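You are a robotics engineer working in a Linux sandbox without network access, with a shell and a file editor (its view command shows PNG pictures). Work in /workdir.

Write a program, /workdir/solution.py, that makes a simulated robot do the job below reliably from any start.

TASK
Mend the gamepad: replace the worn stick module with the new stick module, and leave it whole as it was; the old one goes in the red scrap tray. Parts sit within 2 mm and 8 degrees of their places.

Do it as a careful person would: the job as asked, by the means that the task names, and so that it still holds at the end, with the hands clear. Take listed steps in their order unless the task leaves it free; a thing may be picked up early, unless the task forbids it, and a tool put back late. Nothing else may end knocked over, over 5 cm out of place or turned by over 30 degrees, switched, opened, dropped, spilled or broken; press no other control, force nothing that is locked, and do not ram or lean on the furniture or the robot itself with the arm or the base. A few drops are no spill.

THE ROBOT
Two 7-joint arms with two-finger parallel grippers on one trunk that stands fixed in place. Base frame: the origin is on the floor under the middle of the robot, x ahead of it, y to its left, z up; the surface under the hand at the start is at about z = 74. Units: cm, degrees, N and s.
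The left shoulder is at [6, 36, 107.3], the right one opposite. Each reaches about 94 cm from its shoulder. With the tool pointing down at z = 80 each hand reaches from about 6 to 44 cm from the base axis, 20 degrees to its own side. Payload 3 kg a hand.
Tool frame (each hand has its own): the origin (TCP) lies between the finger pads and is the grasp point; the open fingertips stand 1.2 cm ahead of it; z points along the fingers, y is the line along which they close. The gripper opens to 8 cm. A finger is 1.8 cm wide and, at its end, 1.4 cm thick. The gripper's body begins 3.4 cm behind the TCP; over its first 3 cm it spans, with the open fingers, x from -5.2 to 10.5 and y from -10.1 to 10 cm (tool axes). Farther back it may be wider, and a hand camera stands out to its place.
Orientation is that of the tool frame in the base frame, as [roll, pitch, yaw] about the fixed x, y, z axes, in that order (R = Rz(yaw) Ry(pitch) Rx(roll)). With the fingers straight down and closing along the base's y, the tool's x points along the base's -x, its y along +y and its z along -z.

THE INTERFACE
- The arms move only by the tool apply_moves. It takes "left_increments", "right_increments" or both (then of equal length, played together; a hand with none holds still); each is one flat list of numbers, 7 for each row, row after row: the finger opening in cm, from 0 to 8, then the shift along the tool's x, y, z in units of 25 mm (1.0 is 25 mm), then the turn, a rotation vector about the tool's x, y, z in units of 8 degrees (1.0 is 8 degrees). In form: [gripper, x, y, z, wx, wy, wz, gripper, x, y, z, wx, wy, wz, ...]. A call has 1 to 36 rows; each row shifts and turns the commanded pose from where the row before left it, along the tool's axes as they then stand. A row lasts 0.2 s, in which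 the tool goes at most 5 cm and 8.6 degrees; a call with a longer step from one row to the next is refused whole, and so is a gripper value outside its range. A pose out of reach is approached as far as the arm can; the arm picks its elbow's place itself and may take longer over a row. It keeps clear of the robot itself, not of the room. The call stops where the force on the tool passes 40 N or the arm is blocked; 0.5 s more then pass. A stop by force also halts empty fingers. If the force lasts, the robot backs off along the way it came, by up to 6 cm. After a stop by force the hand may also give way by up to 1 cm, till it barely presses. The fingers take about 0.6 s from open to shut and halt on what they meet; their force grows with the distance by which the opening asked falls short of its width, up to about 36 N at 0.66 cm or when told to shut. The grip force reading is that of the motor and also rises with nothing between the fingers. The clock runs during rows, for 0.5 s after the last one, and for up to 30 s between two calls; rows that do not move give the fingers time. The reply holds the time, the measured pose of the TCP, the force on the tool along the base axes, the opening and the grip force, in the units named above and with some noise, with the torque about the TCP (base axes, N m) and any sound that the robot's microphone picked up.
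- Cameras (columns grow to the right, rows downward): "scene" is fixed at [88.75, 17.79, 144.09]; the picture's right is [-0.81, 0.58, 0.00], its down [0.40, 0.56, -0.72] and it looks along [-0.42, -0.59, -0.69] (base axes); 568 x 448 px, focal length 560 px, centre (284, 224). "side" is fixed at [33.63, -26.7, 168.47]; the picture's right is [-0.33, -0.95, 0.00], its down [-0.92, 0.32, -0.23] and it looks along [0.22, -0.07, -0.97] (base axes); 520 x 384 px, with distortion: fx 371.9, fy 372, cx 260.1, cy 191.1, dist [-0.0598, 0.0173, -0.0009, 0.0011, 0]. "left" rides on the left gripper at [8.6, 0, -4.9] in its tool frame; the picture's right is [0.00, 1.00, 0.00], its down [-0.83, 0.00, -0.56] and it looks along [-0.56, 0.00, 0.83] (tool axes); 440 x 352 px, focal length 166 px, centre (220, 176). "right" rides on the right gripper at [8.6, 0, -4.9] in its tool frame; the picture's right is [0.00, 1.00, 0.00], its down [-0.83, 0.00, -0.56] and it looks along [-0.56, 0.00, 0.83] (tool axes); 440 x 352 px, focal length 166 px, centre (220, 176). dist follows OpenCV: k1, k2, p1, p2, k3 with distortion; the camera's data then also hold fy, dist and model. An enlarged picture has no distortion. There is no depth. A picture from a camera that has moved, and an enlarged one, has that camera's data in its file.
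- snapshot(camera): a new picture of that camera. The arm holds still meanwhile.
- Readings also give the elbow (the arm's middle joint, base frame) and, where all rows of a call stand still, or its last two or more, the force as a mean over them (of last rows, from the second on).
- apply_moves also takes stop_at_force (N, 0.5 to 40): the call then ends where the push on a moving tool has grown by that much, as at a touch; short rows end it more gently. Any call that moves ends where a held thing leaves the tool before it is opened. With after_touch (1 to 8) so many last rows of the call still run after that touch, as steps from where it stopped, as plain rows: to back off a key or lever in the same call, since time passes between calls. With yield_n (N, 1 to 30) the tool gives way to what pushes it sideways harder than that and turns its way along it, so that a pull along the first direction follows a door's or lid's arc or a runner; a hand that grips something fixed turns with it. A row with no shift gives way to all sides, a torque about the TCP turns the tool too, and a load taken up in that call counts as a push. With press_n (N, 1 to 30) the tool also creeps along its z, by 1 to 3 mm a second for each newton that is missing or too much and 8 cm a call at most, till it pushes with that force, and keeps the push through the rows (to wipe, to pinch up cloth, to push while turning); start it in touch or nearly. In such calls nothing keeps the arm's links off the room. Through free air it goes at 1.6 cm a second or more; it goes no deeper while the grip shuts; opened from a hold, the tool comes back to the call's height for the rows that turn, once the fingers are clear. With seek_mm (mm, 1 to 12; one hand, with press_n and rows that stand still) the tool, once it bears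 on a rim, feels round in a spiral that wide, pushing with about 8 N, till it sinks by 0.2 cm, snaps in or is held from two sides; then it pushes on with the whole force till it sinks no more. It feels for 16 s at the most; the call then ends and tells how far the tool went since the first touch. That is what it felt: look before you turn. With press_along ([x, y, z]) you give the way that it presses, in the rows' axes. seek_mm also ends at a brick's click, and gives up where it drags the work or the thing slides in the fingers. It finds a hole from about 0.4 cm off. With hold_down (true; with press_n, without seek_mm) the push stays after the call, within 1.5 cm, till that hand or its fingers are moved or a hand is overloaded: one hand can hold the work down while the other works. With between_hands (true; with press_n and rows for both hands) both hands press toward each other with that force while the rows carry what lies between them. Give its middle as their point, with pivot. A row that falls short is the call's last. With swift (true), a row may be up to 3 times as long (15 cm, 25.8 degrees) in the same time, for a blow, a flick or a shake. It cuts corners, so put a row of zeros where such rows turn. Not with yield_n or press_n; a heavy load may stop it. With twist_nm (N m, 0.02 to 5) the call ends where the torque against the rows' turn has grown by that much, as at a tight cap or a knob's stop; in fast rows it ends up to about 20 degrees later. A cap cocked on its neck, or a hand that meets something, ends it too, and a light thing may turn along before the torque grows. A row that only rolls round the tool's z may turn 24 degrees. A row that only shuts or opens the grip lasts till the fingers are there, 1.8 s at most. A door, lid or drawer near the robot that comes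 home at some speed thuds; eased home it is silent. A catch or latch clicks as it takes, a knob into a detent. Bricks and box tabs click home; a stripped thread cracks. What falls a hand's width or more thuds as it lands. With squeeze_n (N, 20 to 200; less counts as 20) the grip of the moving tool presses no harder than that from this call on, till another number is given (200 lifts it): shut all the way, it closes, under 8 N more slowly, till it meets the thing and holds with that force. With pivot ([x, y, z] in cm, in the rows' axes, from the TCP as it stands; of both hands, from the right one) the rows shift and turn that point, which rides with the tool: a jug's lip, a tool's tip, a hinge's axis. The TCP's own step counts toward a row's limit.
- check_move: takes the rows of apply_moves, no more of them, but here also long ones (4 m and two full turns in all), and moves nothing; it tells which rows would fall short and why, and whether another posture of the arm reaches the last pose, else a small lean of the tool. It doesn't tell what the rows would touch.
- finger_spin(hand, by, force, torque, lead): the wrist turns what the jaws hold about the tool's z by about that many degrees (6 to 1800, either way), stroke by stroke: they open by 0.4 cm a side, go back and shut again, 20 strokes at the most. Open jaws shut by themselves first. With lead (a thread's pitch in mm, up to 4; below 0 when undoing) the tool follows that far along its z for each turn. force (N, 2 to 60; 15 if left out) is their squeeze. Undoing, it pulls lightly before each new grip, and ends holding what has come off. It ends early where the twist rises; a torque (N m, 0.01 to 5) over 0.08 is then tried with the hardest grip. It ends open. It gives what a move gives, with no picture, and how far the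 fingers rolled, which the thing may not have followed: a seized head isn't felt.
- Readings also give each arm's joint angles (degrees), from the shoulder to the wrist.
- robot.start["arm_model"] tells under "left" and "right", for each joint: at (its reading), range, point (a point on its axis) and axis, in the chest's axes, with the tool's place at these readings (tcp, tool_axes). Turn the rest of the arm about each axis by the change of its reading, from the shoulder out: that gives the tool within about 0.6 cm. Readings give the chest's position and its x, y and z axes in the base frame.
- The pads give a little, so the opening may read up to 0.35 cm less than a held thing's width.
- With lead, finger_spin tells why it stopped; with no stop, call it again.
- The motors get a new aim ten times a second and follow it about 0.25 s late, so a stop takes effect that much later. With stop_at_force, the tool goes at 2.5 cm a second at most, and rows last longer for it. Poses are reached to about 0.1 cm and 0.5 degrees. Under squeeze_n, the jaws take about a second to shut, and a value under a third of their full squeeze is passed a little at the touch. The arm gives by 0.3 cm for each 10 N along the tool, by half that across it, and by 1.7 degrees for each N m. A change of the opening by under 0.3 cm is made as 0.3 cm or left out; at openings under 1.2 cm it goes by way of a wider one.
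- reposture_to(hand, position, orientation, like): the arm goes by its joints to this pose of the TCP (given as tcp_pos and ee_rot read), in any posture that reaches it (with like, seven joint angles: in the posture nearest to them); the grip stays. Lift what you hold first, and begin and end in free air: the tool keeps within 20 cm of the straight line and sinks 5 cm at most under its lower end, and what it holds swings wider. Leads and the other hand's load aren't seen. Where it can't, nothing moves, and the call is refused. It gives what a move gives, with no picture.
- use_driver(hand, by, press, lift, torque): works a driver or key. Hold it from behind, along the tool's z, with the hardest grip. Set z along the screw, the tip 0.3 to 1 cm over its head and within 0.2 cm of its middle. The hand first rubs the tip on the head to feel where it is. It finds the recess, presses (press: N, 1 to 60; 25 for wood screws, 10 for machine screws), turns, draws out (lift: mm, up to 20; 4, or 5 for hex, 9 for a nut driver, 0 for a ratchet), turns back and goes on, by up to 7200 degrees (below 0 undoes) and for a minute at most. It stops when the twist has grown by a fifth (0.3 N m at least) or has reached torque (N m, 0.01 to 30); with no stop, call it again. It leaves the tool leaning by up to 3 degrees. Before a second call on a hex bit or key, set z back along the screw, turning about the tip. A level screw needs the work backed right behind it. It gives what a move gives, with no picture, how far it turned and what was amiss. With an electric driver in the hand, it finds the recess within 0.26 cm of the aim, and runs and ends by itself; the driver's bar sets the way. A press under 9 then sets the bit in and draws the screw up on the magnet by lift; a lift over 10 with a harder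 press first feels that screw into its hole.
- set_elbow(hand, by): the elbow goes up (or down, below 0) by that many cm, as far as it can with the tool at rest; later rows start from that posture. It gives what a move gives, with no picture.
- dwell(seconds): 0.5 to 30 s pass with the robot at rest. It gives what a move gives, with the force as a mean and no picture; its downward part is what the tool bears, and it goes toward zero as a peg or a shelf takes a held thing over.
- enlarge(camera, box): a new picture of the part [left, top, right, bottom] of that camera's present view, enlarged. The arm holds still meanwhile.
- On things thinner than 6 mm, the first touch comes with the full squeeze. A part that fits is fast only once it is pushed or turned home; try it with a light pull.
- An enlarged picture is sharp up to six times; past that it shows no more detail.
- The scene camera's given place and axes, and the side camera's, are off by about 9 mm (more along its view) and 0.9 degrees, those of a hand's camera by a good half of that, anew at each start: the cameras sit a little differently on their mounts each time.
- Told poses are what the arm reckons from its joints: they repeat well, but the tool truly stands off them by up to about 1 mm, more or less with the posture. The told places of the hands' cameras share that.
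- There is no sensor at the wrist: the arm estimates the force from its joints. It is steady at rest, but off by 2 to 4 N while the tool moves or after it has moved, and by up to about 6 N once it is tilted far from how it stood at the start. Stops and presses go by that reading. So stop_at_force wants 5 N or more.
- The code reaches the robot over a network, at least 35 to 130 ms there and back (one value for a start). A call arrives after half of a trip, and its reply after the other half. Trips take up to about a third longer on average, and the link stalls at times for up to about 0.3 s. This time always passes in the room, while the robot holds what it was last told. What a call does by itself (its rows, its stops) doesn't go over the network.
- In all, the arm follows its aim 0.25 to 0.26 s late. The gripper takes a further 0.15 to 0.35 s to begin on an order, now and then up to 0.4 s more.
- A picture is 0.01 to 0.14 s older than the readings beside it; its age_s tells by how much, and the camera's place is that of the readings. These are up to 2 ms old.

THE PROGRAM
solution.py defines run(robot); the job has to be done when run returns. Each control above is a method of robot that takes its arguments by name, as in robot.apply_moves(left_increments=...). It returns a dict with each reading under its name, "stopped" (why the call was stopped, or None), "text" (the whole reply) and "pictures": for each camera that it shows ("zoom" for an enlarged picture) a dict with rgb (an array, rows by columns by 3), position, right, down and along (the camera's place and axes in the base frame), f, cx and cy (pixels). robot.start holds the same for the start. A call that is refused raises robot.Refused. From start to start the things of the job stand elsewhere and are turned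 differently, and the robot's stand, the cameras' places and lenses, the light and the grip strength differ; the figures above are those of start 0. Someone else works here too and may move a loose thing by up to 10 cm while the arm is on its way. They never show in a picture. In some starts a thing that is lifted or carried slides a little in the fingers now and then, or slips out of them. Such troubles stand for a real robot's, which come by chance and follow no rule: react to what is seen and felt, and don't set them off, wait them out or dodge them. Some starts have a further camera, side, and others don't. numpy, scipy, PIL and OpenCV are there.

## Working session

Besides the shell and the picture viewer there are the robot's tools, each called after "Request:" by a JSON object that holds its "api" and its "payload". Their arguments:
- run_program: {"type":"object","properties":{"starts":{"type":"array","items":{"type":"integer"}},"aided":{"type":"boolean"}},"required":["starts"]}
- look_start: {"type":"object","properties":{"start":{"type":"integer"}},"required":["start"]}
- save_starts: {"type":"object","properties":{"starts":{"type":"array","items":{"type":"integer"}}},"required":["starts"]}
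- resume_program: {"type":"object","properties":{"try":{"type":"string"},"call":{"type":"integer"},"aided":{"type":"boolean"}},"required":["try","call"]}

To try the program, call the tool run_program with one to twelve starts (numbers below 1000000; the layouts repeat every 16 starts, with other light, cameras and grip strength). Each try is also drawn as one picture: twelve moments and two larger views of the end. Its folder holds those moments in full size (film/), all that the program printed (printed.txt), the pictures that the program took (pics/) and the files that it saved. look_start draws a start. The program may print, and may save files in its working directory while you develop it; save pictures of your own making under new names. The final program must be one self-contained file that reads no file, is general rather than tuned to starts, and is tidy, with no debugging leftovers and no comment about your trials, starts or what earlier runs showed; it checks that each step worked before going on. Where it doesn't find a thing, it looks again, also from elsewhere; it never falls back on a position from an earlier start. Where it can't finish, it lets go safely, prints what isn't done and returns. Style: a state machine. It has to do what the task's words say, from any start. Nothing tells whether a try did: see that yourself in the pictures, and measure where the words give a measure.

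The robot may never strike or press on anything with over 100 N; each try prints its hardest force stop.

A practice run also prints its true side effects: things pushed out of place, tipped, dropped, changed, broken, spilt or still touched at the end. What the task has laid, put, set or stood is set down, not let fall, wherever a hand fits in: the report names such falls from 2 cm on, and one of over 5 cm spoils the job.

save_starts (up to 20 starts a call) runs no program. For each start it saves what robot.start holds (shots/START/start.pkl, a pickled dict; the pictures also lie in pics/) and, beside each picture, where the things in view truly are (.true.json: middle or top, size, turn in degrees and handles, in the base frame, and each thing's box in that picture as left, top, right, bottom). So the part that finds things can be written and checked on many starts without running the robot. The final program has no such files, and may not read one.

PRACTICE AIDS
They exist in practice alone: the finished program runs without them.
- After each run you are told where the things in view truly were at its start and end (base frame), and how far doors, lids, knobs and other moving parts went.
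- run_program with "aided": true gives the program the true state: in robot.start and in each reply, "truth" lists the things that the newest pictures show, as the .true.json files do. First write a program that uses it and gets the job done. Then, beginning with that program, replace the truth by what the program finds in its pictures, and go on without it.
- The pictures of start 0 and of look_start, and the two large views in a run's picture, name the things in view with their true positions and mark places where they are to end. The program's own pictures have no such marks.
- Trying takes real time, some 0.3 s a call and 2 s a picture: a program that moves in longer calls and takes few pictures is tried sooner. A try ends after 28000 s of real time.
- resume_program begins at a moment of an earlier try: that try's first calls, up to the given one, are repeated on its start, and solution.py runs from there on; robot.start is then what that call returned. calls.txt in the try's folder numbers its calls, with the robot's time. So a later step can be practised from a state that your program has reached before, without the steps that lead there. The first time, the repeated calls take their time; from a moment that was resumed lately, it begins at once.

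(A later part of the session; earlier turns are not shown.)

```bash
cd /workdir; cat dev/src/4_hands.py dev/src/5_bench.py
```

```text
# ------------------------------------------------------------------------------------------ hands

TO_TOOL = np.array([-1.0, 1.0, -1.0])
FINGERTIP = 1.2
GUARD = 7.0
SQUEEZE = 36.0
SWIVEL = {"left": 0.0, "right": -8.0}


class Link:
    """Calls the robot, and keeps its newest readings and the last pop or snap that it heard."""

    def __init__(self, robot):
        self.robot, self.readings, self.sound = robot, dict(robot.start), None
        self.still = False

    def call(self, control, **arguments):
        try:
            reply = getattr(self.robot, control)(**arguments)
        except self.robot.Refused as refusal:
            raise Trouble(f"{control} was refused: {refusal}") from None
        self.readings.update(reply)
        self.still = False
        for line in reply["text"].split("\n"):
            if line.startswith("heard"):
                self.sound = [self.sound, *re.findall("pop|snap", line)][-1]
        return reply

    def picture(self, control, **arguments):
        """A picture of the right hand's camera, taken once the arm has come to rest."""
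        if not self.still:
            self.call("dwell", seconds=0.5)
        pictures = self.call(control, camera="right", **arguments)["pictures"]
        self.still = True
        return pictures["zoom" if control == "enlarge" else "right"]


class Hand:
    def __init__(self, link, side, middle_yaw):
        self.link, self.side, self.middle_yaw = link, side, middle_yaw
        self.shoulder = np.array([6.0, 36.0 if side == "left" else -36.0, 107.3])
        self.opening = min(self.width, 8.0)
        self.riders, self.grasp = [], None

    def reading(self, name):
        return self.link.readings[f"{self.side}_{name}"]

    @property
    def pose(self):
        matrix = pose(*self.reading("tcp_pos"))
        turn = Rotation.from_euler("xyz", self.reading("ee_rot"), degrees=True)
        matrix[:3, :3] = turn.as_matrix() * TO_TOOL
        return matrix

    @property
    def width(self):
        return self.reading("width")

    @property
    def load(self):
        return self.riders[0] if self.riders else None

    def holds(self):
        return abs(self.width - self.grasp.width) < 0.35

    def solids(self):
        return [solid.placed(self.pose) for solid in hand_solids(self.width)]

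    def cloud(self):
        """Points of the hand and of its load, in the hand's frame."""
        load = self.load.solids(self.load.seat) if self.load else []
        return underside(hand_solids(self.width) + load)

    def yaw(self, matrix):
        """A pose's yaw within the one full turn that this hand keeps to."""
        return wrapped(yaw_of(matrix), self.middle_yaw)

    def reaches(self, matrix, spare=0.0):
        """Whether the arm gets there with its joints in range and clear of the wall.

        A sideways lean turns the forearm, the more so the straighter the wrist is. If the wrist is
        bent backward, a slight one swings the elbow out instead.
        """
        ahead, aside, up = apply(matrix, [0.0, 0.0, 20.7]) - self.shoulder
        out, heading = np.hypot(ahead, aside) - 8.8, np.degrees(np.arctan2(aside, ahead))
        stretch = np.hypot(out, up)
        if not 24.0 + spare < stretch < 69.5 - spare or max(matrix[0, 2], -matrix[1, 2]) > 0.45:
            return False
        forearm = 78.0 + np.degrees(np.arctan2(up, out) - np.arccos(6.0 / stretch + stretch / 78.6))
        outward, sideways = np.degrees(np.arcsin(apply(pose(yaw=-heading), matrix[:3, 2])[:2]))
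        bend = forearm + outward
        roll = self.yaw(matrix) - heading - np.degrees(np.arctan2(sideways, max(bend, 10.0)))
        return -100.0 < roll < 185.0 and bend > (-10.0 if -16.0 < sideways < -3.0 else -20.0)

    def path(self, start, end, step, turn=7.5):
        """Evenly spaced poses from start to end."""
        ends = np.array([[*at[:3, 3], self.yaw(at), *turn_between(pose(yaw=yaw_of(at)), at)]
                         for at in (start, end)])
        change = ends[1] - ends[0]
        turning = abs(change[3]) + np.linalg.norm(change[4:])
        count = int(max(apart(start, end) / step, turning / turn)) + 1
        return [pose(*at[:4]) @ twist([0, 0, 0, *at[4:]]) for at in np.linspace(*ends, count + 1)]

    def rows(self, poses):
        return [[self.opening, *(apply(inverse(start), end[:3, 3]) * TO_TOOL / 2.5),
                 *(turn_between(start, end) * TO_TOOL / 8.0)]
                for start, end in zip(poses, poses[1:])]

    def play(self, rows, **options):
        """Runs the rows; returns why they were stopped, if they were."""
        for first in range(0, len(rows), 36):
            numbers = [float(number) for row in rows[first:first + 36] for number in row]
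            reply = self.link.call("apply_moves", **{f"{self.side}_increments": numbers}, **options)
            if self.load and not self.holds():
                raise Trouble(f"the {self.load.name} has slipped")
            if reply["stopped"]:
                return reply["stopped"]
        return None

    def stay(self, count, **options):
        return self.play([[self.opening, 0, 0, 0, 0, 0, 0]] * count, **options)

    def slide(self, goal, step, **options):
        return self.play(self.rows(self.path(self.pose, goal, step)), **options)

    def move(self, goal, step=3.5, **options):
        """A straight move that has to arrive."""
        for _ in range(3):
            stopped = self.slide(goal, step, **options)
            if stopped:
                raise Trouble(f"the {self.side} hand was {stopped}")
            if apart(self.pose, goal) < 0.3 and askew(self.pose, goal) < 1.5:
                return
        raise Trouble(f"the {self.side} hand fell short")

    def swing(self, goal, step=3.5, **options):
        """A move that may go far: it is made in stages, with the elbow brought back after each."""
        poses = self.path(self.pose, goal, step, 4.0)
        turned = sum(np.abs(turn_between(*pair)) for pair in zip(poses, poses[1:]))
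        stages = int(turned @ [1 / 16, 1 / 16, 1 / 60] + apart(self.pose, goal) / 16.0) + 1
        for index in np.linspace(0, len(poses) - 1, stages + 1)[1:]:
            self.move(poses[round(index)], step, **options)
            self.straighten()

    def straighten(self):
        """Swings the elbow back to its place; as the hand turns, it drifts toward the wall."""
        joints = np.array(self.reading("joint angles"))
        drift = joints[2] - SWIVEL[self.side] * np.clip(joints[1] / 10.0, -2.0, 1.0)
        if abs(drift) > 7.0:
            joints[[0, 2]] += 1.3 * drift * np.array([np.cos(np.radians(joints[1])), -1.0])
            self.reposture(self.pose, joints.tolist())

    def reposture(self, goal, joints):
        """Goes by the joints to the pose, in the posture that is nearest to the given one."""
        angles = Rotation.from_matrix(goal[:3, :3] * TO_TOOL).as_euler("xyz", degrees=True)
        self.link.call("reposture_to", hand=self.side, position=goal[:3, 3].tolist(),
                       orientation=angles.tolist(), like=joints)

    def settle(self, goal):
        """Corrects the pose until the readings agree closely with the goal."""
        for _ in range(5):
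            miss = np.linalg.norm((self.pose - goal)[:2, 3])
            if miss < 0.025 and askew(self.pose, goal) < 0.25:
                return
            self.play(self.rows([self.pose, raised(goal, 0.35), goal]))

    def touch(self, goal, step=0.12):
        """Creeps toward the goal; tells whether something stopped it."""
        return bool(self.slide(goal, step, stop_at_force=GUARD))

    def down(self):
        """The way straight down, in the tool's axes."""
        return (-self.pose[2, :3] * TO_TOOL).tolist()

    def press(self, force, count, **options):
        return self.stay(count, press_n=force, press_along=self.down(), **options)

    def set_opening(self, opening):
        if abs(opening - self.opening) > 0.05:
            self.opening = opening
            self.stay(7, squeeze_n=SQUEEZE)


# ------------------------------------------------------------------------------------------ bench

HOVER = 3.5
HIGH = 34.0
PICTURE = np.array([440.0, 352.0])
# Places of the camera, from the table's corner, with the hand's yaw and lean.
OVERLOOK = ((26.0, 35.0, 42.0, 90, -25), (32.0, 30.0, 42.0, 0, -25), (22.0, 42.0, 42.0, 30, -20))
# Prior spreads of a fit to a load that is held as it was taken, and to one that has slid.
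IN_HAND = (0.1, 0.05, 0.005, 0.5, 1.5, 1.0)
SLID = (0.5, 0.05, 0.5, 1.0, 8.0, 1.0)


def camera_at(x, y, z, yaw, lean):
    """The pose of the hand that puts its camera at this point."""
    return pose(x, y, z, yaw, lean) @ pose(*-CAMERA[:3, 3])


def backed(grasped, by):
    """The pose above a grasp from which the open fingers come down along the thing's sides."""
    way = np.array([0.0, 0.0, 1.0]) - grasped[2, 1] * grasped[:3, 1]
    return pose(*by * way / way[2]) @ grasped


class Bench:
    """What is known of the table and the things on it, and the skills that work on them."""

    def __init__(self, robot):
        self.link = Link(robot)
        self.left, self.right = Hand(self.link, "left", -20.0), Hand(self.link, "right", 45.0)
        self.eye, self.room, self.table = Eye(), None, 74.0
        self.things, self.felt, self.lost = [], [], None
        self.lens = robot.start["pictures"]["right"]

    def lying(self, besides=()):
        """The things that lie on the table by themselves, and what has only been felt there."""
        return [thing for thing in self.things + self.felt
                if thing.host is None and thing.seat is not None and thing not in besides]

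    def lose(self, part):
        """Notes that a part is not where it should be."""
        self.lost, part.fast = part, False
        part.put(part.pose)

    def miss(self, thing, complaint):
        if isinstance(thing, Part):
            self.lose(thing)
        raise Trouble(f"the {thing.name} {complaint}")

    # Looking

    def view(self, picture):
        solids = self.right.solids()
        return View(self.eye, picture, self.right.pose, solids[:1] + solids[-4:])

    def wide_view(self):
        return self.view(self.link.picture("snapshot"))

    def close_view(self, solids, margin):
        """An enlarged picture of the solids and a margin around them."""
        points = np.vstack([solid.points for solid in solids])
        whole = self.view(self.lens)
        pixels = whole.project(points)
        border = margin * whole.focal / whole.in_camera(points.mean(0))[2]
        low, high = np.clip([pixels.min(0) - border, pixels.max(0) + border], 0.0, PICTURE)
        size = PICTURE * np.clip(((high - low) / PICTURE).max(), 1 / 6, 0.99)
        corner = np.clip((low + high - size) / 2, 0.0, PICTURE - size)
        box = [*corner.tolist(), *(corner + size).tolist()]
        return self.view(self.link.picture("enlarge", box=box))

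    def in_the_way(self, thing):
        others = self.lying([thing]) + [load for load in self.right.riders if load is not thing]
        return [solid for other in others for solid in other.solids()]

    def measure(self, thing, view, reach=0.7):
        """Fits the thing to the view and, if it shows there, keeps its pose."""
        found, support = self.eye.fit(thing, [view], reach=reach, others=self.in_the_way(thing))
        if support["all"] > 0.55:
            thing.put(found)
            return support
        return {}

    def search_near(self, thing, view, radius):
        """Matches the thing's colours around its last place, then fits it."""
        before = thing.pose
        reach = radius + thing.extent + 2.0
        span = np.arange(-reach, reach, 0.2 if thing.extent > 3.0 else 0.1)
        xs, ys = before[0, 3] + span, before[1, 3] + span
        scores, yaws = self.eye.search(thing, [view], xs, ys, self.table)
        scores[np.hypot(span[:, None], span) > radius] = -1.0
        self.propose(thing, scores, yaws, xs, ys)
        support = self.measure(thing, view)
        if not support:
            thing.put(before)
        return support

    def propose(self, thing, scores, yaws, xs, ys):
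        """Puts the thing at the best score."""
        row, column = np.unravel_index(np.argmax(scores), scores.shape)
        self.stand(thing, xs[row], ys[column], yaws[row, column])

    def stand(self, thing, x, y, yaw):
        """Notes that the thing stands there, having turned as little as its symmetry allows."""
        before, half = -90.0 if thing.seat is None else yaw_of(thing.pose), thing.symmetry / 2
        turn = (yaw - before + half) % thing.symmetry - half if thing.symmetry else 0.0
        thing.put(pose(x, y, self.table, before + turn))

    def look(self, thing):
        """Measures a thing that lies near the hand; gives the view and the support of its parts."""
        view = self.close_view(thing.solids(), 1.2)
        support = self.measure(thing, view) or self.search_near(thing, view, 2.5)
        for rise in (0.0, 8.0):
            if not support:
                self.right.move(raised(self.right.pose, rise), 2.0)
                if self.find(thing, self.wide_view(), trusting=False):
                    raise Trouble(f"the {thing.name} has been moved")
        if not support:
            self.miss(thing, "is not where it was")
        return view, support

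    def find(self, thing, view, trusting=True):
        """Looks for the thing all over a wide view, and checks what it finds by enlarging it."""
        xs = np.arange(self.room.edge - 3.0, 96.0, 1 / 3)
        ys = np.arange(self.room.wall, 15.0, 1 / 3)
        scores, yaws = self.eye.search(thing, [view], xs, ys, self.table)
        before = thing.pose
        distance = np.hypot(xs[:, None] - before[0, 3], ys - before[1, 3])
        in_place, nearby = (scores[distance < limit].max(initial=0.0) for limit in (0.7, 3.0))
        if trusting and (in_place > max(0.3, nearby - 0.03)
                         or self.measure(thing, self.close_view(thing.solids(), 2.0))):
            return True
        grid = np.stack(np.meshgrid(xs, ys, [self.table + 0.5], indexing="ij"), -1).reshape(-1, 3)
        gaps = [self.room.clearance(grid + [0.0, 0.0, 1.5]),
                *(solid.distance(grid) for solid in self.in_the_way(thing))]
        scores -= 0.005 * distance + (np.min(gaps, 0) < 0.5).reshape(scores.shape)
        for _ in range(3):
            self.propose(thing, scores, yaws, xs, ys)
            x, y = thing.pose[:2, 3]
            if self.search_near(thing, self.close_view(thing.solids(), 2.0), 2.0):
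                return True
            thing.put(before)
            scores[np.hypot(xs[:, None] - x, ys - y) < 3.0] = -1.0
        return False

    def look_over(self):
        """Looks from above, and from other sides if need be, until every thing is accounted for."""
        self.felt = []
        missing = self.lying()
        for vantage in OVERLOOK:
            self.right.set_opening(8.0)
            self.travel(self.right, self.room.corner @ camera_at(*vantage))
            view = self.wide_view()
            missing = [thing for thing in missing if not self.find(thing, view)]
            if not missing:
                return
        self.miss(missing[-1], "is nowhere to be seen")

    def look_from(self, point, height, yaw, ahead, aside=0.0):
        """Takes the hand to about this offset from a point; tells whether there was room for it."""
        hand, cloud = self.right, self.right.cloud()
        above = pose(*point[:2], self.table + height, yaw)
        for lift, share, shift in itertools.product((0, 5, 10), (1, 0), (0, -4, 4, 8)):
            at = above @ pose(ahead + shift, aside * share, lift)
            if hand.reaches(at, 1.0) and self.clearance(cloud, [at])[0] > 3.0:
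                self.travel(hand, at)
                return True
        return False

    def sight(self, part, around, height, radius):
        """Views of the table around a point, and the places in them that show the part's colour."""
        region, views = cylinder("wood", radius, 0.0, 4.0).placed(pose(*around[:2], self.table)), []
        for yaw in (-15.0, 70.0, 150.0, 25.0, 110.0, -60.0):
            if len(views) < 3 and self.look_from(around, height, yaw, -0.2 * height):
                views.append(self.close_view([region], 0.0))
        if len(views) < 2:
            return views, []
        for thing in self.lying([part]):
            self.measure(thing, views[-1])
        points = self.eye.blobs(part, views, [*around[:2], self.table], radius + 1.0,
                                self.in_the_way(part))
        points = [point for point in points if self.room.clearance(point[None])[0] > 0.0]
        return views, sorted(points, key=lambda point: np.hypot(*(point - around)[:2])
                             + 20.0 * (self.room.bare_around(point[None])[0] == 0.0))

    def hunt(self, part):
        """The pose of a fallen part, or None: its colour is looked for, then its shape fitted."""
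        self.right.set_opening(8.0)
        last, best = part.pose[:3, 3], (None, 0.55)
        middle = apply(self.room.corner, [24.0, 30.0, 0.0])
        for region in ((last, 24.0, 22.0), (middle, 32.0, 36.0)):
            for point in [*self.sight(part, *region)[1][:3], last]:
                views, near = self.sight(part, point, 9.0 + part.extent, part.extent + 2.0)
                if near:
                    found = self.eye.locate(part, views, near[:2], self.table)
                    best = max(best, found, key=lambda tried: tried[1])
                if best[1] > 0.7:
                    break
            if best[0] is not None:
                break
        return best[0]

    def check_load(self):
        """Measures how the load sits in the fingers; tells whether that is how it was taken."""
        hand, load = self.right, self.right.load
        view, others, taken = self.close_view(load.solids(), 0.9), self.in_the_way(load), load.seat
        best, support = self.eye.fit(load, [view], IN_HAND, hand.pose, 0.25, others)
        share = support["all"]
        if share < 0.85:
            for ahead, down in ((0.0, 0.0), (0.0, 0.5), (-0.5, 0.2), (0.5, 0.2)):
                load.put(pose(ahead, 0.0, -down) @ taken, hand)
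                found, support = self.eye.fit(load, [view], SLID, hand.pose, 0.4, others)
                # Glare can pass for an edge, so a fit that turns the load needs more support.
                score = support["all"] - 0.015 * askew(load.pose, found)
                if score > max(share + 0.08, 0.6):
                    best, share = found, score
        load.put(inverse(hand.pose) @ best if share > 0.5 else taken, hand)
        return share > 0.5 and apart(taken, load.seat) < 0.25 and askew(taken, load.seat) < 3.0

    # Moving

    def clearance(self, cloud, poses, besides=()):
        """How near the cloud comes, at these poses, to the room and to the loose things."""
        points = np.vstack([apply(matrix, cloud) for matrix in poses])
        low = points[points[:, 2] < self.table + 8.0]
        gaps = [solid.distance(low).min(initial=9.0)
                for thing in self.lying(besides) for solid in thing.solids()]
        return np.array([self.room.clearance(points).min(), min(gaps, default=9.0)])

    def travel(self, hand, goal):
        """Goes up as far as the way demands, across, and down to the goal."""
        start, cloud = hand.pose, hand.cloud()
        wanted = np.array([1.5, 0.6 if hand.load else 1.0])
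        lower, upper = sorted([start[2, 3], goal[2, 3]])
        routes = []
        for lift in (0.0, 0.5, 1.0, 2.0, 3.0, 4.5, 7.0, 12.0, 20.0, 30.0):
            top = min(min(upper, lower + 9.0) + lift, self.table + HIGH)
            first, last = (raised(end, max(0.0, top - end[2, 3])) for end in (start, goal))
            wanted[0] = min(1.5, self.clearance(cloud, [first, last])[0] - 0.2)
            middle = apply(self.room.corner, [22.0, 27.0, top - self.table])
            for stops in ((), (last[:3, 3],), (first[:3, 3],), (middle,)):
                turns = [np.c_[end[:, :3], [*stop, 1.0]] for stop in stops for end in (first, last)]
                corners = [first, *turns, last]
                legs = zip(corners, corners[1:])
                poses = [at for leg in legs for at in hand.path(*leg, 1.0, 5.0)]
                spare = (self.clearance(cloud, poses) - wanted).min()
                routes.append((spare, corners))
                if spare >= 0.0:
                    break
            if spare >= 0.0:
                break
        spare, corners = max(routes, key=lambda route: route[0])
        options = {} if spare >= 0.0 else {"stop_at_force": GUARD}
        for corner in [*corners, goal]:
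            if apart(hand.pose, corner) > 0.25 or askew(hand.pose, corner) > 1.0:
                hand.swing(corner, 2.0 if hand.load else 3.5, **options)

    def spare_room(self, thing, grasp, place):
        """The clearance left over when the right hand has the thing there; at -1 it would touch."""
        at = place @ grasp.at
        if not self.right.reaches(at):
            return -9.0
        cloud = underside(hand_solids(grasp.opening))
        spare = self.clearance(cloud, [at, backed(at, HOVER)], [thing.carrier]) - [1.0, 0.4]
        return np.where(spare > 0.0, spare, spare * [0.8, 2.7]).min()

    def best_grasp(self, thing, places, grasps):
        """The first grasp with room to spare at all the places, or else the least cramped one."""
        spares = []
        for grasp in grasps:
            spares.append(min(self.spare_room(thing, grasp, place) for place in places))
            if spares[-1] > 0.0:
                break
        return grasps[int(np.argmax(spares))] if max(spares, default=-9.0) > -0.95 else None

    def spots(self, thing, near, yaws, margin, gap, limit=40.0):
        """Places on bare wood for the thing, a gap away from the others; the nearest come first."""
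        rims = [solid.points[:32:2] for solid in thing.shape if solid.low < 1.0]
        outline = np.vstack([*rims, *(rims[0][::4] * share for share in (0.2, 0.55)),
                             (rims[0] + np.roll(rims[0], 1, 0))[::4] / 2])
        span = np.arange(-42.0, 42.1, 1.5)
        grid = np.array([(near[0, 3] + x, near[1, 3] + y, self.table + 0.5)
                         for x in span for y in span if np.hypot(x, y) < limit])
        grid = grid[self.room.bare_around(grid) > margin]
        others = [solid.placed(other.pose) for other in self.lying([thing])
                  for solid in other.shape if solid.low < 1.0]
        found = []
        for yaw in yaws:
            points = (grid[:, None] + apply(pose(yaw=yaw), outline) * [1, 1, 0]).reshape(-1, 3)
            spare = self.room.bare_around(points) - margin
            for solid in others:
                spare = np.minimum(spare, solid.distance(points) - gap)
            found += [pose(x, y, self.table, yaw)
                      for x, y, _ in grid[spare.reshape(-1, len(outline)).min(1) > 0.0]]
        found.sort(key=lambda spot: apart(spot, near) + 0.08 * abs(turn_between(near, spot)[2]))
        return found

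    # Handling

    def approach(self, thing, grasp):
        """Brings the open hand over the thing and measures it from there."""
        self.right.set_opening(grasp.opening)
        self.travel(self.right, raised(thing.pose @ grasp.at, HOVER))
        return self.look(thing.carrier)

    def grip(self, thing, grasp):
        hand, at = self.right, thing.pose @ grasp.at
        hand.move(backed(at, HOVER - 0.7), 1.0)
        hand.settle(backed(at, HOVER - 0.7))
        hand.move(at, 0.4, stop_at_force=GUARD)
        hand.grasp, self.link.sound = grasp, None
        hand.set_opening(0.0)
        if not hand.holds():
            raise Trouble(f"the fingers did not close on the {thing.name}")

    def take(self, thing):
        thing.put(inverse(self.right.pose) @ thing.pose, self.right)

    def let_go(self):
        hand = self.right
        hand.set_opening(hand.grasp.opening - 0.3)
        hand.move(raised(hand.pose, HOVER), 1.0)

    def set_down(self, place, depth=0.1):
        """Carries the load to the place, lowers it until it stands and lets go."""
        hand, load = self.right, self.right.load
        at = place @ inverse(load.seat)
        self.travel(hand, raised(at, max(1.5, hand.pose[2, 3] - at[2, 3])))
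        if not hand.touch(raised(at, 1.5), 0.4):
            hand.touch(raised(at, -depth), 0.15)
        rest = load.pose
        if rest[2, 3] > place[2, 3] + 0.4 + depth * 2 + 0.5 * len(self.felt):
            self.felt.append(Thing("obstacle", load.shape, 0))
            self.felt[-1].put(place)
            raise Trouble(f"something lies under the {load.name}")
        load.put(pose(*rest[:2, 3], place[2, 3], yaw_of(rest)))
        self.let_go()
```

```bash
cd /workdir; cat dev/src/6_job.py
```

```text
# -------------------------------------------------------------------------------------------- job

# Places of the camera for a first look, with the hand's yaw and lean.
SURVEY = ((34, -34, 116, 0, -15), (60, -36, 114, 0, -25), (52, -10, 114, -20, -25))
# Height and yaw of the hand, and how far it stands ahead and aside of the pad.
CALIBRATION = ((27.0, 0, 4.0, 10.0), (27.0, 70, 4.0, -10.0), (22.0, 140, 8.0, 6.0),
               (15.0, 110, 0.0, -4.0), (12.0, 70, 4.0, 0.0), (15.0, 10, 0.0, 4.0))
LEFT_REST = pose(30.0, 30.0, 108.0, -60.0)
READY, READY_JOINTS = pose(38.0, -33.0, 107.0), [-1.0, -42.0, 6.0, 157.0, 4.0, 66.0, 1.0]
HOLD_FORCE = 26.0
MOST_STEPS, MOST_TROUBLES = 300, 25

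# What a parking spot should have, best first: bare wood around it, a gap to the other things, a
# limit to its distance, reach to spare, and whether it stays out of the way of the work on the pad.
PARKING = ((3.5, 3.5, 21.0, 3.0, True), (1.5, 2.6, 27.0, 3.0, True), (1.0, 2.2, 40.0, 3.0, True),
           (1.0, 2.2, 40.0, 0.0, True), (1.0, 1.5, 40.0, 0.0, False))


def way_to_hold(handle):
    """The poses by which the open left hand comes to rest one finger at this place on the pad."""
    finger = twist([0.0, 0.0, 0.0, -6.0, 0.0, 0.0]) @ pose(0.2, -4.7, lean=27.0)
    return [handle @ pose(-back, 0.0, up) @ finger
            for back, up in ((8.0, 14.0), (2.0, 3.5), (0.0, 1.0), (0.0, 0.0))]


class Job(Bench):
    """The state machine. Each state returns the next one; a Trouble leads to recover."""

    def __init__(self, robot):
        super().__init__(robot)
        self.pad = make_pad()
        self.holder, self.tray = Thing("holder", HOLDER, 90), Thing("scrap tray", TRAY, 180)
        self.plate = make_plate()
        self.covers = [make_cap("right cap", STICKS[0]), make_cap("left cap", STICKS[1]),
                       make_disc(), self.plate]
        self.modules = [make_module("old module", stick) for stick in STICKS]
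        self.new, self.worn = make_module("new module", STICKS[0]), None
        for part in self.covers + self.modules:
            part.snap_onto(self.pad)
        self.new.put(pose(z=0.6), self.holder, 0.4)
        self.things = [self.pad, self.holder, self.tray, self.new, *self.covers, *self.modules]
        self.survey_views = []
        self.pad_origin, self.pad_seen, self.part = None, None, None
        self.way_back, self.moved_away = [], []

    def run(self):
        state, troubles = self.clear_hands, 0
        for step in itertools.count():
            if step > MOST_STEPS or troubles > MOST_TROUBLES:
                state = self.withdraw
            try:
                state = state()
            except (Trouble, ValueError, IndexError, cv2.error) as trouble:
                print(f"{state.__name__}: {trouble}")
                troubles += 1
                state = None if state == self.withdraw else self.recover
            if state is None:
                break
        for item in self.undone():
            print("not done:", item)

    def undone(self):
        if not self.scrapped():
            yield "the worn module is not in the tray"
        for part in (self.new, *self.covers):
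            if not part.fast:
                yield f"the {part.name} is not on the pad"
        if self.pad_origin is not None and self.pad_displaced():
            yield "the gamepad is not back in its place"

    def scrapped(self):
        return self.worn is not None and self.worn.host is self.tray

    def pad_displaced(self):
        here, origin = self.pad.pose, self.pad_origin
        return apart(here, origin) > 2.0 or askew(here, origin) > 10.0

    # Getting to know the place

    def clear_hands(self):
        x, y, _ = self.left.pose[:3, 3]
        self.left.move(pose(min(x, 45.0), y + 3.0, 110.0))
        self.left.move(LEFT_REST)
        self.left.set_opening(8.0)
        if not self.survey_views:
            # From a folded posture, a straight move would swing the forearm into the wall.
            with contextlib.suppress(Trouble):
                self.right.reposture(READY, READY_JOINTS)
        self.right.swing(READY)
        self.right.set_opening(8.0)
        return self.survey

    def survey(self):
        self.survey_views = []
        for vantage in SURVEY:
            self.right.swing(camera_at(*vantage))
            self.survey_views.append(self.wide_view())
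        self.map_table()
        return self.feel_table

    def map_table(self):
        self.eye.learn_wood(self.survey_views, self.table)
        xs, ys = np.arange(20.0, 95.0, 1 / 3), np.arange(-70.0, 15.0, 1 / 3)
        for thing in (self.pad, self.holder, self.tray):
            scores, yaws = self.eye.search(thing, self.survey_views, xs, ys, self.table)
            if scores.max() < 0.15:
                raise Trouble(f"the {thing.name} does not show")
            self.propose(thing, scores, yaws, xs, ys)
        self.room = Room(self.survey_views, self.lying(), self.table)

    def feel_table(self):
        hand, probe, tip = self.right, Thing("probe", DISC, 0), Grasp(pose(z=FINGERTIP), 0.0)
        middle = self.room.corner @ pose(18.0, 26.0)
        spot = next((spot for spot in self.spots(probe, middle, (0,), 4.0, 4.0)
                     if self.spare_room(probe, tip, spot) > 0.5), None)
        if spot is None:
            raise Trouble("there is no bare spot on the table")
        hand.set_opening(2.0)
        self.travel(hand, raised(spot, FINGERTIP + 5.0))
        felt = hand.slide(raised(spot, FINGERTIP + 0.6), 0.3, stop_at_force=GUARD)
        if not felt and not hand.touch(raised(spot, FINGERTIP - 4.0), 0.07):
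            raise Trouble("the table was not felt")
        self.table = hand.pose[2, 3] - FINGERTIP
        hand.move(raised(hand.pose, 4.0))
        self.map_table()
        return self.calibrate

    def calibrate(self):
        """Finds the camera's place on its mount from views of the pad, first far and then near."""
        pad, views = self.pad, []
        self.right.set_opening(8.0)
        for vantage in CALIBRATION:
            if self.look_from(pad.pose[:3, 3], *vantage):
                views.append(self.close_view(pad.solids(), 2.5 if len(views) < 2 else 1.2))
                pad.put(self.eye.fit(pad, views, reach=1.2, calibrate=True)[0])
        checks = [self.eye.fit(pad, [view], reach=0.2) for view in views]
        if len(views) < 4 or any(apart(found, pad.pose) > 0.25 or support.get(self.plate, 0) < 0.8
                                 for found, support in checks):
            self.eye.mount = np.zeros(6)
            raise Trouble("the views of the pad do not agree")
        self.pad_origin = self.pad.pose
        self.map_table()
        self.pad.put(self.pad_origin)
        return self.take_stock

    # Deciding

    def take_stock(self):
        if self.lost:
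            return self.seek
        self.look_over()
        return self.choose

    def choose(self):
        self.follow_pad()
        pad, due = self.pad, self.due()
        if self.worn is None or self.worn.fast:
            self.part = next((part for part in self.covers if part.fast), self.worn)
            if self.part is None:
                return self.tell_worn
            return self.take_off if self.workable(pad.pose, 0.0) else self.move_pad
        if not self.scrapped():
            self.part = self.worn
            return self.take_up
        if due is not None:
            self.part = due
            return self.take_up if self.workable(pad.pose, 0.0) else self.move_pad
        return self.return_pad if self.pad_displaced() else self.inspect

    def due(self):
        """The part that is to be fitted next, once the worn module is in the tray."""
        if not self.scrapped():
            return None
        return next((part for part in (self.new, *self.covers[::-1]) if not part.fast), None)

    def workable(self, place, spare):
        """Whether the hands have room for all that is still to be done, with the pad here."""
        pad, old = self.pad, [self.worn] if self.worn else self.modules
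        for part in [part for part in self.covers + old if part.fast and old[0].fast]:
            if self.spare_room(pad, part.off_grasp, place @ part.home) < spare / 2:
                return False
            if part.tight:
                way = way_to_hold(place @ part.hold)
                way = self.left.path(LEFT_REST, way[0], 12.0, 90.0)[2:-1] + way
                gaps = self.clearance(underside(hand_solids(8.0)), way, [pad]) - [1.0, 0.4]
                if not (-128.0 < yaw_of(place) < -82.0 and place[0, 3] > 42.0 + spare
                        and self.left.reaches(way[-1], 2.0 + spare) and gaps.min() > spare / 2):
                    return False
        return all(self.spare_room(pad, part.grasps[0], place @ part.home) > spare / 2
                   for part in self.covers)

    # Moving the pad

    def follow_pad(self):
        """If someone else has moved the pad, the place that it goes back to moves along."""
        if self.pad_seen is not None:
            self.pad_origin = self.pad.pose @ inverse(self.pad_seen) @ self.pad_origin
        self.pad_seen = self.pad.pose

    def move_pad(self):
        yaws = {np.clip(yaw_of(self.pad.pose), -120.0, -92.0), -92.0, -106.0, -120.0}
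        for spare, gap in ((2.0, 3.5), (1.0, 1.5), (0.4, 0.8)):
            for place in self.spots(self.pad, self.pad.pose, yaws, 1.5, gap):
                if self.workable(place, spare):
                    self.carry_pad(place)
                    return self.take_stock
        raise Trouble("there is no place where both hands get at the pad")

    def return_pad(self):
        places = self.spots(self.pad, self.pad_origin, [yaw_of(self.pad_origin)], 0.3, 0.7)
        if not places:
            raise Trouble("there is no place to put the pad back")
        self.pad_origin = places[0]
        self.carry_pad(places[0])
        return self.take_stock

    def carry_pad(self, place):
        grasp = self.best_grasp(self.pad, [self.pad.pose, place], self.pad.grasps)
        if grasp is None:
            raise Trouble("the hand has no room at the pad")
        self.approach(self.pad, grasp)
        self.follow_pad()
        self.grip(self.pad, grasp)
        self.take(self.pad)
        self.pad_seen = None
        self.right.move(raised(self.right.pose, 0.8), 0.3)
        self.set_down(place)
        self.look(self.pad)

    # Taking apart

    def tell_worn(self):
        """The worn module is the one that is not green like the new one."""
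        view, _ = self.approach(self.pad, self.pad.grasps[0])
        green, rim = view.votes()["green"], cylinder("green", 0.9, 1.4, 1.4).points[:32]
        rim[:, :2] *= 0.88 / np.abs(rim[:, :2]).max(1, keepdims=True)
        shares = [view.sample(green, apply(part.pose, rim)).mean() for part in self.modules]
        if np.ptp(shares) < 0.5:
            raise Trouble("the two modules look alike")
        self.worn = self.modules[int(np.argmin(shares))]
        self.worn.name, self.worn.shape = "worn module", module("brown")
        self.new.home = self.worn.home
        return self.take_stock

    def hold_pad(self, handle):
        hand = self.left
        far, near, over, hold = way_to_hold(handle)
        guarded = {"stop_at_force": GUARD}
        for goal, step, options in ((far, 3.5, {}), (near, 2.0, {}), (over, 0.4, guarded)):
            self.way_back.append(hand.pose)
            hand.move(goal, step, **options)
        self.way_back.append(over)
        if not hand.touch(raised(hold, -0.9), 0.1):
            raise Trouble("the left hand found no handle")
        hand.press(HOLD_FORCE, 7, hold_down=True)

    def release_pad(self):
        while self.way_back:
            self.left.move(self.way_back[-1], 0.5 if len(self.way_back) > 3 else 3.5)
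            self.way_back.pop()
        self.left.straighten()

    def take_off(self):
        hand, part = self.right, self.part
        self.approach(part, part.off_grasp)
        self.grip(part, part.off_grasp)
        if part.tight:
            self.hold_pad(self.pad.pose @ part.hold)
        gripped = hand.pose
        hand.slide(raised(gripped, 0.9 if part.tight else 0.4), 0.1)
        if self.link.sound == "pop":
            hand.move(raised(gripped, 1.0), 0.2)
        was_loose = part.tight and self.link.sound is None and hand.reading("force")[2] > -5.0
        if not (self.link.sound == "pop" or was_loose and hand.holds()):
            hand.touch(gripped)
            part.tight = True
            raise Trouble(f"the {part.name} did not come off")
        part.fast = False
        part.put(inverse(gripped) @ part.pose, hand)
        self.release_pad()
        hand.move(raised(gripped, part.entry + 0.8), 0.25)
        return self.scrap if part is self.worn else self.park

    def park(self):
        """Sets the load down on a free spot, keeping one for the faceplate if that is to come."""
        load, plate = self.right.load, self.plate
        self.check_load()
        kept = self.free_spot(plate, plate.pull) if plate.fast and not self.new.fast else None
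        with plate.supposed(kept):
            spot = self.free_spot(load, self.right.grasp)
        self.set_down(spot)
        self.look(load)
        return self.take_stock

    def free_spot(self, part, *grasps, yaws=None):
        """A spot with room for these grasps on the part, and for the one that it is fitted with."""
        yaws = yaws or [wrapped(yaw_of(self.pad.pose) + turn) for turn in (0, -45, -90, 45, 90)]
        for margin, gap, limit, reach, keep_workable in PARKING:
            for spot in self.spots(part, part.pose, yaws, margin, gap, limit):
                if all(self.right.reaches(spot @ way.at, reach)
                       and self.spare_room(part, way, spot) > 0.3
                       for way in (*grasps, part.grasps[0])):
                    with part.supposed(spot):
                        if not keep_workable or self.workable(self.pad.pose, 0.0):
                            return spot
        raise Trouble(f"there is no free spot for the {part.name}")

    def scrap(self):
        hand, worn = self.right, self.worn

        def inside(turn):
            return pose(*self.tray.pose[:2, 3], self.table + 0.4, yaw_of(worn.pose) + turn)

        turn = max(ANY_TURN, key=lambda turn: min(
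            self.clearance(hand.cloud(), [raised(inside(turn) @ inverse(worn.seat), 2.0)])[0], 2.5)
            - abs(turn) / 360 + 9 * hand.reaches(inside(turn) @ inverse(worn.seat)))
        self.travel(hand, raised(inside(turn) @ inverse(worn.seat), 3.0))
        self.look(self.tray)
        self.set_down(inside(0))
        self.check_tray()
        return self.take_stock

    def tray_is_filled(self):
        """Looks into the tray, and takes the worn module to be there if its brown shows."""
        self.right.set_opening(8.0)
        any(self.look_from(self.tray.pose[:3, 3], 11.0, yaw, -2.0) for yaw in (20.0, 70.0, -30.0))
        view, _ = self.look(self.tray)
        inside = view.silhouette([TRAY_MOUTH.placed(self.tray.pose)], 0) > 0
        filled = np.count_nonzero(view.votes()["brown"][inside] > 0.0) > 0.015 * inside.sum()
        if filled:
            self.worn.put(pose(z=0.4), self.tray)
        return filled

    def check_tray(self):
        if not self.tray_is_filled():
            self.miss(self.worn, "does not show in the tray")

    # Putting together

    def take_up(self):
        hand, part = self.right, self.part
        grasp = self.best_grasp(part, [part.pose], part.grasps)
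        if grasp is None:
            return self.make_room
        view, support = self.approach(part, grasp)
        if support.get(part, 1.0) < 0.35:
            self.miss(part, "is not where it was")
        if not part.symmetry and self.eye.is_reversed(part, part.pose @ part.middle, [view]):
            self.miss(part, "lies upside down")
        self.grip(part, grasp)
        self.take(part)
        hand.move(raised(hand.pose, 1.2), 0.3)
        if part is self.worn:
            return self.scrap
        return self.fit if part is self.due() and grasp is part.grasps[0] else self.park

    def fit(self):
        hand, pad, part = self.right, self.pad, self.part

        def seated(rise):
            return raised(pad.pose @ part.home @ inverse(part.seat), rise)

        def stands_proud():
            return hand.pose[2, 3] > seated(0.35)[2, 3]

        above = part.entry + 0.8
        # The faceplate would hide the pad from right above it.
        offsets = ((8.0, 0.0), (0.0, 7.0), (0.0, -7.0)) if part is self.plate else ((0.0, 0.0),)
        self.travel(hand, max((seated(above) @ pose(*offset) for offset in offsets),
                              key=lambda at: min(self.clearance(hand.cloud(), [at])[0], 1.5)))
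        self.look(pad)
        self.travel(hand, seated(above))
        if not self.check_load():
            raise Trouble(f"the {part.name} has shifted in the fingers")
        hand.move(seated(part.entry + 0.4), 0.5)
        hand.settle(seated(part.entry + 0.4))
        self.link.sound = None
        hand.touch(seated(-0.05))
        if stands_proud():
            self.check_load()
        if stands_proud():
            hand.press(8.0, 3, seek_mm=3.0)
        if stands_proud():
            raise Trouble(f"the {part.name} did not find its seat")
        hand.press(30.0 if part is self.plate else 20.0, 10)
        if self.link.sound != "snap":
            hand.press(30.0, 12)
        if self.link.sound != "snap":
            raise Trouble(f"the {part.name} did not snap in")
        part.snap_onto(pad)
        self.moved_away = []
        self.let_go()
        self.look(pad)
        return self.take_stock

    # Putting things right

    def recover(self):
        hand, load = self.right, self.right.load
        self.release_pad()
        if self.pad_origin is None:
            hand.move(raised(hand.pose, max(0.0, self.table + 25.0 - hand.pose[2, 3])))
            return self.clear_hands
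        self.link.call("dwell", seconds=1.5)
        if load and load is self.due() and self.link.sound == "snap":
            load.snap_onto(self.pad)
        elif load and hand.width > 0.25:
            if not hand.holds():
                load.put(raised(load.seat, -1.2), hand)
                hand.grasp = Grasp(inverse(load.seat), hand.width)
            hand.move(raised(hand.pose, max(0.0, self.table + 9.0 - hand.pose[2, 3])), 0.5)
            return self.park
        elif load is self.pad:
            load.put(pose(*load.pose[:2, 3], self.table, yaw_of(load.pose)))
        elif load or self.part and self.part.fast and self.link.sound == "pop":
            self.lose(load or self.part)
        self.link.sound = None
        if hand.opening == 0.0:
            hand.set_opening(hand.grasp.opening)
        if hand.pose[2, 3] < self.table + 8.0:
            hand.move(raised(hand.pose, HOVER), 1.0)
        hand.straighten()
        return self.take_stock

    def seek(self):
        """Finds a part that has fallen, wherever and however it lies."""
        part, self.pad_seen = self.lost, None
        if part is self.worn and self.tray_is_filled():
            self.lost = None
            return self.take_stock
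        found = self.hunt(part)
        if found is None:
            return self.uncover
        if tilt_of(found) > 7.0 or found[2, 3] > self.table + 0.25:
            part.put(found)
            return self.rescue
        self.lost = None
        self.stand(part, *found[:2, 3], yaw_of(found))
        return self.choose

    def rescue(self):
        """Takes a part that lies awry and stands it on the table, by changing the hand's lean.

        Where the lean falls short of that, the part is laid so that the next attempt can do it.
        """
        hand, part = self.right, self.lost
        options = self.ways_to_right(part)
        taken = self.best_grasp(part, [part.pose], list(options))
        if taken is None:
            return self.drag if part is self.plate else self.make_room
        hand.set_opening(taken.opening)
        above = backed(part.pose @ taken.at, HOVER)
        upright = pose(*above[:3, 3], yaw_of(above))
        self.travel(hand, upright)
        self.travel(hand, above)
        self.grip(part, taken)
        hand.grasp = options[taken]
        if part.symmetry < 360:
            hand.grasp.at = pose(yaw=180.0 - yaw_of(hand.grasp.at)) @ hand.grasp.at
        part.put(inverse(hand.grasp.at), hand)
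        hand.move(above, 0.3)
        if part.symmetry < 360:
            self.travel(hand, upright)
        if part is self.worn:
            self.lost = None
            return self.scrap
        again = part.grasps[0].tipped(-38.0)
        self.set_down(self.free_spot(part, hand.grasp, again, yaws=[-60.0, -48.0]), 0.6)
        return self.seek

    def ways_to_right(self, part):
        """Grasps on a fallen part, the best first, each with the grasp that it counts as after."""
        top, options = max(solid.points[:, 2].max() for solid in part.solids()), []
        for grasp, lean in itertools.product(part.grasps, range(-180, 180, 5)):
            taken = grasp.tipped(lean)
            at = part.pose @ taken.at
            if tilt_of(grasp.at) > 1.0 or tilt_of(at) > 48.0 or not self.right.reaches(at):
                continue
            lowest = apply(at, underside(hand_solids(taken.opening)))[:, 2].min()
            rise, roll = max(0.0, self.table + 0.15 - lowest), abs(at[2, 1])
            if rise > (0.4 if roll > 0.15 else top + FINGERTIP - 0.35 - at[2, 3]):
                continue
            taken.at = inverse(part.pose) @ raised(at, rise)
            strain = (0.3 * tilt_of(at) + 60.0 * roll + 20.0 * (rise + grasp.at[2, 3])
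                      + 2.0 * abs(grasp.at[0, 3]))
            for attitude in (0, 90, -90, 180, -180):
                kept = np.clip(lean - attitude, -52, 25)
                rest = abs(lean - attitude - kept)
                cost = strain + rest + 0.3 * abs(kept) + abs(attitude) * (part is not self.worn)
                if rest < 30.0:
                    options.append((cost, taken, grasp.tipped(kept)))
        ways = {}
        for _, taken, after in sorted(options, key=lambda option: option[0]):
            ways.setdefault(taken, after)
        return ways

    def clear_away(self, part):
        """The state that moves away a close neighbour of the part, if it has one."""
        cloud = underside(part.solids())
        gaps = {thing: min(solid.distance(cloud).min() for solid in thing.solids())
                for thing in self.lying([part, *self.moved_away]) if thing.grasps}
        for thing in sorted(gaps, key=gaps.get):
            if gaps[thing] < 2.5 and self.best_grasp(thing, [thing.pose], thing.grasps):
                self.moved_away.append(thing)
                if thing is self.pad:
                    return self.move_pad
                self.part = thing
                return self.take_up
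        return None

    def uncover(self):
        """A part that does not show anywhere may be hidden by what lies at its last place."""
        state = self.clear_away(self.lost)
        if state is None:
            raise Trouble(f"the {self.lost.name} has not turned up")
        return state

    def make_room(self):
        """Frees a part that lies so near to others that the fingers cannot get around it."""
        return self.clear_away(self.lost or self.part) or self.drag

    def drag(self):
        """Draws a part into the open by pressing on its top, for as long as that bears the hand."""
        hand, part = self.right, self.lost or self.part
        thing = part.carrier
        at, shift = self.way_out(part)
        hand.set_opening(0.4)
        self.travel(hand, raised(at, HOVER + 1.0))
        if not hand.touch(at, 0.2):
            raise Trouble(f"the {part.name} was not felt")
        count = int(apart(pose(), shift) / 1.5) + 1
        step, top = pose(*shift[:3, 3] / count), self.table + 2.0 * part.middle[2, 3]
        for _ in range(count):
            hand.slide(step @ hand.pose, 0.4, press_n=8.0, press_along=hand.down())
            if apply(hand.pose, hand.cloud())[:, 2].min() < top - 0.5:
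                break
            thing.put(step @ thing.pose)
        hand.move(raised(hand.pose, HOVER), 1.0)
        if thing is part:
            self.lose(part)
        self.moved_away = []
        return self.take_stock

    def way_out(self, part):
        """The pose in which the fingertips rest on the part, and the shift that frees the part."""
        thing, (x, y, z) = part.carrier, (part.pose @ part.middle)[:3, 3]
        flat, cloud = pose(x, y, self.table, yaw_of(part.pose)), underside(thing.solids())
        on_top = inverse(thing.pose) @ pose(x, y, z + 0.15)
        tips = [Grasp(on_top @ pose(yaw=turn, lean=lean) @ pose(z=FINGERTIP), 0.0, 0.4)
                for lean in (0, 20) for turn in ANY_TURN]
        cramped, ways = min(self.clearance(cloud, [pose()], [thing])[1], 0.3), part.grasps[:4]
        for gap, spare in ((3.5, 1.0), (2.0, 0.1), (0.5, 0.0)):
            for spot in self.spots(thing, flat, [yaw_of(flat)], 0.5, gap, 15.0):
                shifts = [pose(*shift) for shift in np.linspace(0.0, (spot - flat)[:3, 3], 12)]
                if (apart(spot, flat) < 1.0
                        or self.clearance(cloud, shifts, [thing])[1] < cramped - 0.2
                        or all(self.spare_room(part, way, spot) < spare for way in ways)):
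                    continue
                tip = self.best_grasp(thing, [shift @ thing.pose for shift in shifts[::3]], tips)
                if tip:
                    return thing.pose @ tip.at, shifts[-1]
        raise Trouble(f"the hand has no room at the {part.name}")

    # Ending

    def inspect(self):
        """Has a last look into the tray and at the pad."""
        self.check_tray()
        any(self.look_from(self.pad.pose[:3, 3], 13.0, yaw, -2.0) for yaw in (70.0, 20.0, 120.0))
        _, support = self.look(self.pad)
        for part in self.covers:
            part.fast = support.get(part, 0.0) > 0.4
        return self.withdraw

    def withdraw(self):
        """Puts down what may still be held, and takes both hands away."""
        hand = self.right
        with contextlib.suppress(Trouble):
            self.release_pad()
            if hand.load and hand.holds():
                self.set_down(self.free_spot(hand.load, hand.grasp))
        if hand.load:
            hand.touch(raised(hand.pose, self.table + FINGERTIP - hand.pose[2, 3]), 0.3)
        if hand.opening == 0.0:
            hand.set_opening(hand.grasp.opening)
        hand.move(raised(hand.pose, max(0.0, self.table + 25.0 - hand.pose[2, 3])), 2.0)
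        return None


def run(robot):
    Job(robot).run()
```

```bash
cd /workdir; head -8 runs/136_start332/log.txt | cut -c1-300; echo; head -8 runs/136_start335/log.txt | cut -c1-300; echo; sed -n 28,40p runs/136_start332/calls.txt | cut -c1-260; echo; grep -l "passed its limit at 40" runs/1[23]*/log.txt
```

```text
> survey  #5 t7 elb 99
> feel_table  #22 t22 elb 99
   #34 r [35.06, -21.95, 75.23] [180.0, -0.2, -179.7] F [1.4, -0.3, 0.2] w 2.0 E [ 22 -28 135]  {} stopped in row 12 (right hand): the force on the tool passed its limit at 40 N (the readings are from after the stop)
> calibrate  #35 t45 elb 19
   f1 fit gamepad (60.81 -24.44 74.03 y-96.3 t0.0) d [ 0.13 -0.18  0.  ] [ 0.   0.  -0.3] facep 1.00 direc 1.00 gamep 1.00 left  1.00 right 1.00 all 1.00 T[0.5 0.1 1. ] y-97.0 t0 [ 0.01 -0.11  0.71  0.1  -0.11 -0.08]
   f2 fit gamepad (61.28 -24.41 74.03 y-96.4 t0.0) d [-0.08  0.46  0.  ] [ 0.   0.  -0.1] facep 0.99 direc 1.00 gamep 0.80 left  1.00 right 1.00 all 0.96 T[0.  0.1 1. ] y-97.0 t0 [-0.09  0.3   0.89  0.03  0.1   0.13]
   f3 fit gamepad (61.28 -24.36 74.03 y-96.5 t0.0) d [-0.05 -0.    0.  ] [ 0.   0.  -0.1] facep 0.99 direc 0.99 gamep 0.80 left  1.00 right 1.00 all 0.96 T[0. 0. 1.] y-97.0 t0 [-0.01  0.33  0.95  0.08 -0.02  0.17]
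   f4 fit gamepad (61.28 -24.35 74.03 y-96.5 t0.0) d [-0.01  0.    0.  ] [ 0.  0. -0.] facep 0.99 direc 0.99 gamep 0.80 left  0.99 right 1.00 all 0.96 T[0. 0. 1.] y-97.0 t0 [-0.09  0.31  0.95  0.02  0.1   0.28]

> survey  #5 t6 elb 99
> feel_table  #22 t22 elb 99
   #33 r [40.26, -26.0, 75.21] [179.9, 0.0, -179.9] F [-0.9, 0.3, 2.1] w 1.98 E [ 24 -31 134]  {} stopped in row 11 (right hand): the force on the tool passed its limit at 40 N (the readings are from after the stop)
> calibrate  #34 t44 elb 17
   f1 fit gamepad (53.34 -30.40 74.01 y-117.6 t0.0) d [0.06 0.03 0.  ] [0.  0.  2.4] facep 1.00 direc 0.93 gamep 0.96 left  1.00 right 1.00 all 0.99 T[ 0.1 -1.   1. ] y-117.0 t0 [ 0.    0.11 -0.64 -0.19 -0.23 -0.15]
   f2 fit gamepad (53.25 -31.26 74.01 y-118.0 t0.0) d [0.8  0.33 0.  ] [ 0.   0.  -0.4] facep 0.99 direc 0.95 gamep 0.80 left  1.00 right 1.00 all 0.97 T[ 0.2 -0.2  1. ] y-117.0 t0 [-0.84  0.12 -0.65 -0.15 -0.42  0.17]
   f3 fit gamepad (53.36 -31.41 74.01 y-117.4 t0.0) d [0.08 0.16 0.  ] [0.  0.  0.6] facep 1.00 direc 0.93 gamep 0.87 left  1.00 right 1.00 all 0.97 T[ 0.1 -0.   1. ] y-117.0 t0 [-1.08  0.12 -0.72 -0.23 -0.   -0.22]
   f4 fit gamepad (53.36 -31.40 74.01 y-117.4 t0.0) d [-0. -0.  0.] [ 0.  0. -0.] facep 1.00 direc 0.95 gamep 0.88 left  1.00 right 1.00 all 0.98 T[ 0.1 -0.   1. ] y-117.0 t0 [-1.11  0.1  -0.72 -0.26  0.04 -0.18]

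28 33.0 s reposture_to
29 34.2 s apply_moves
30 35.2 s apply_moves
31 36.4 s apply_moves
32 37.5 s reposture_to
33 41.1 s apply_moves
34 44.0 s apply_moves
35 45.0 s apply_moves
36 49.9 s apply_moves
37 51.1 s apply_moves
38 52.3 s reposture_to
39 53.5 s apply_moves
40 54.9 s apply_moves

runs/136_start332/log.txt
runs/136_start335/log.txt
```

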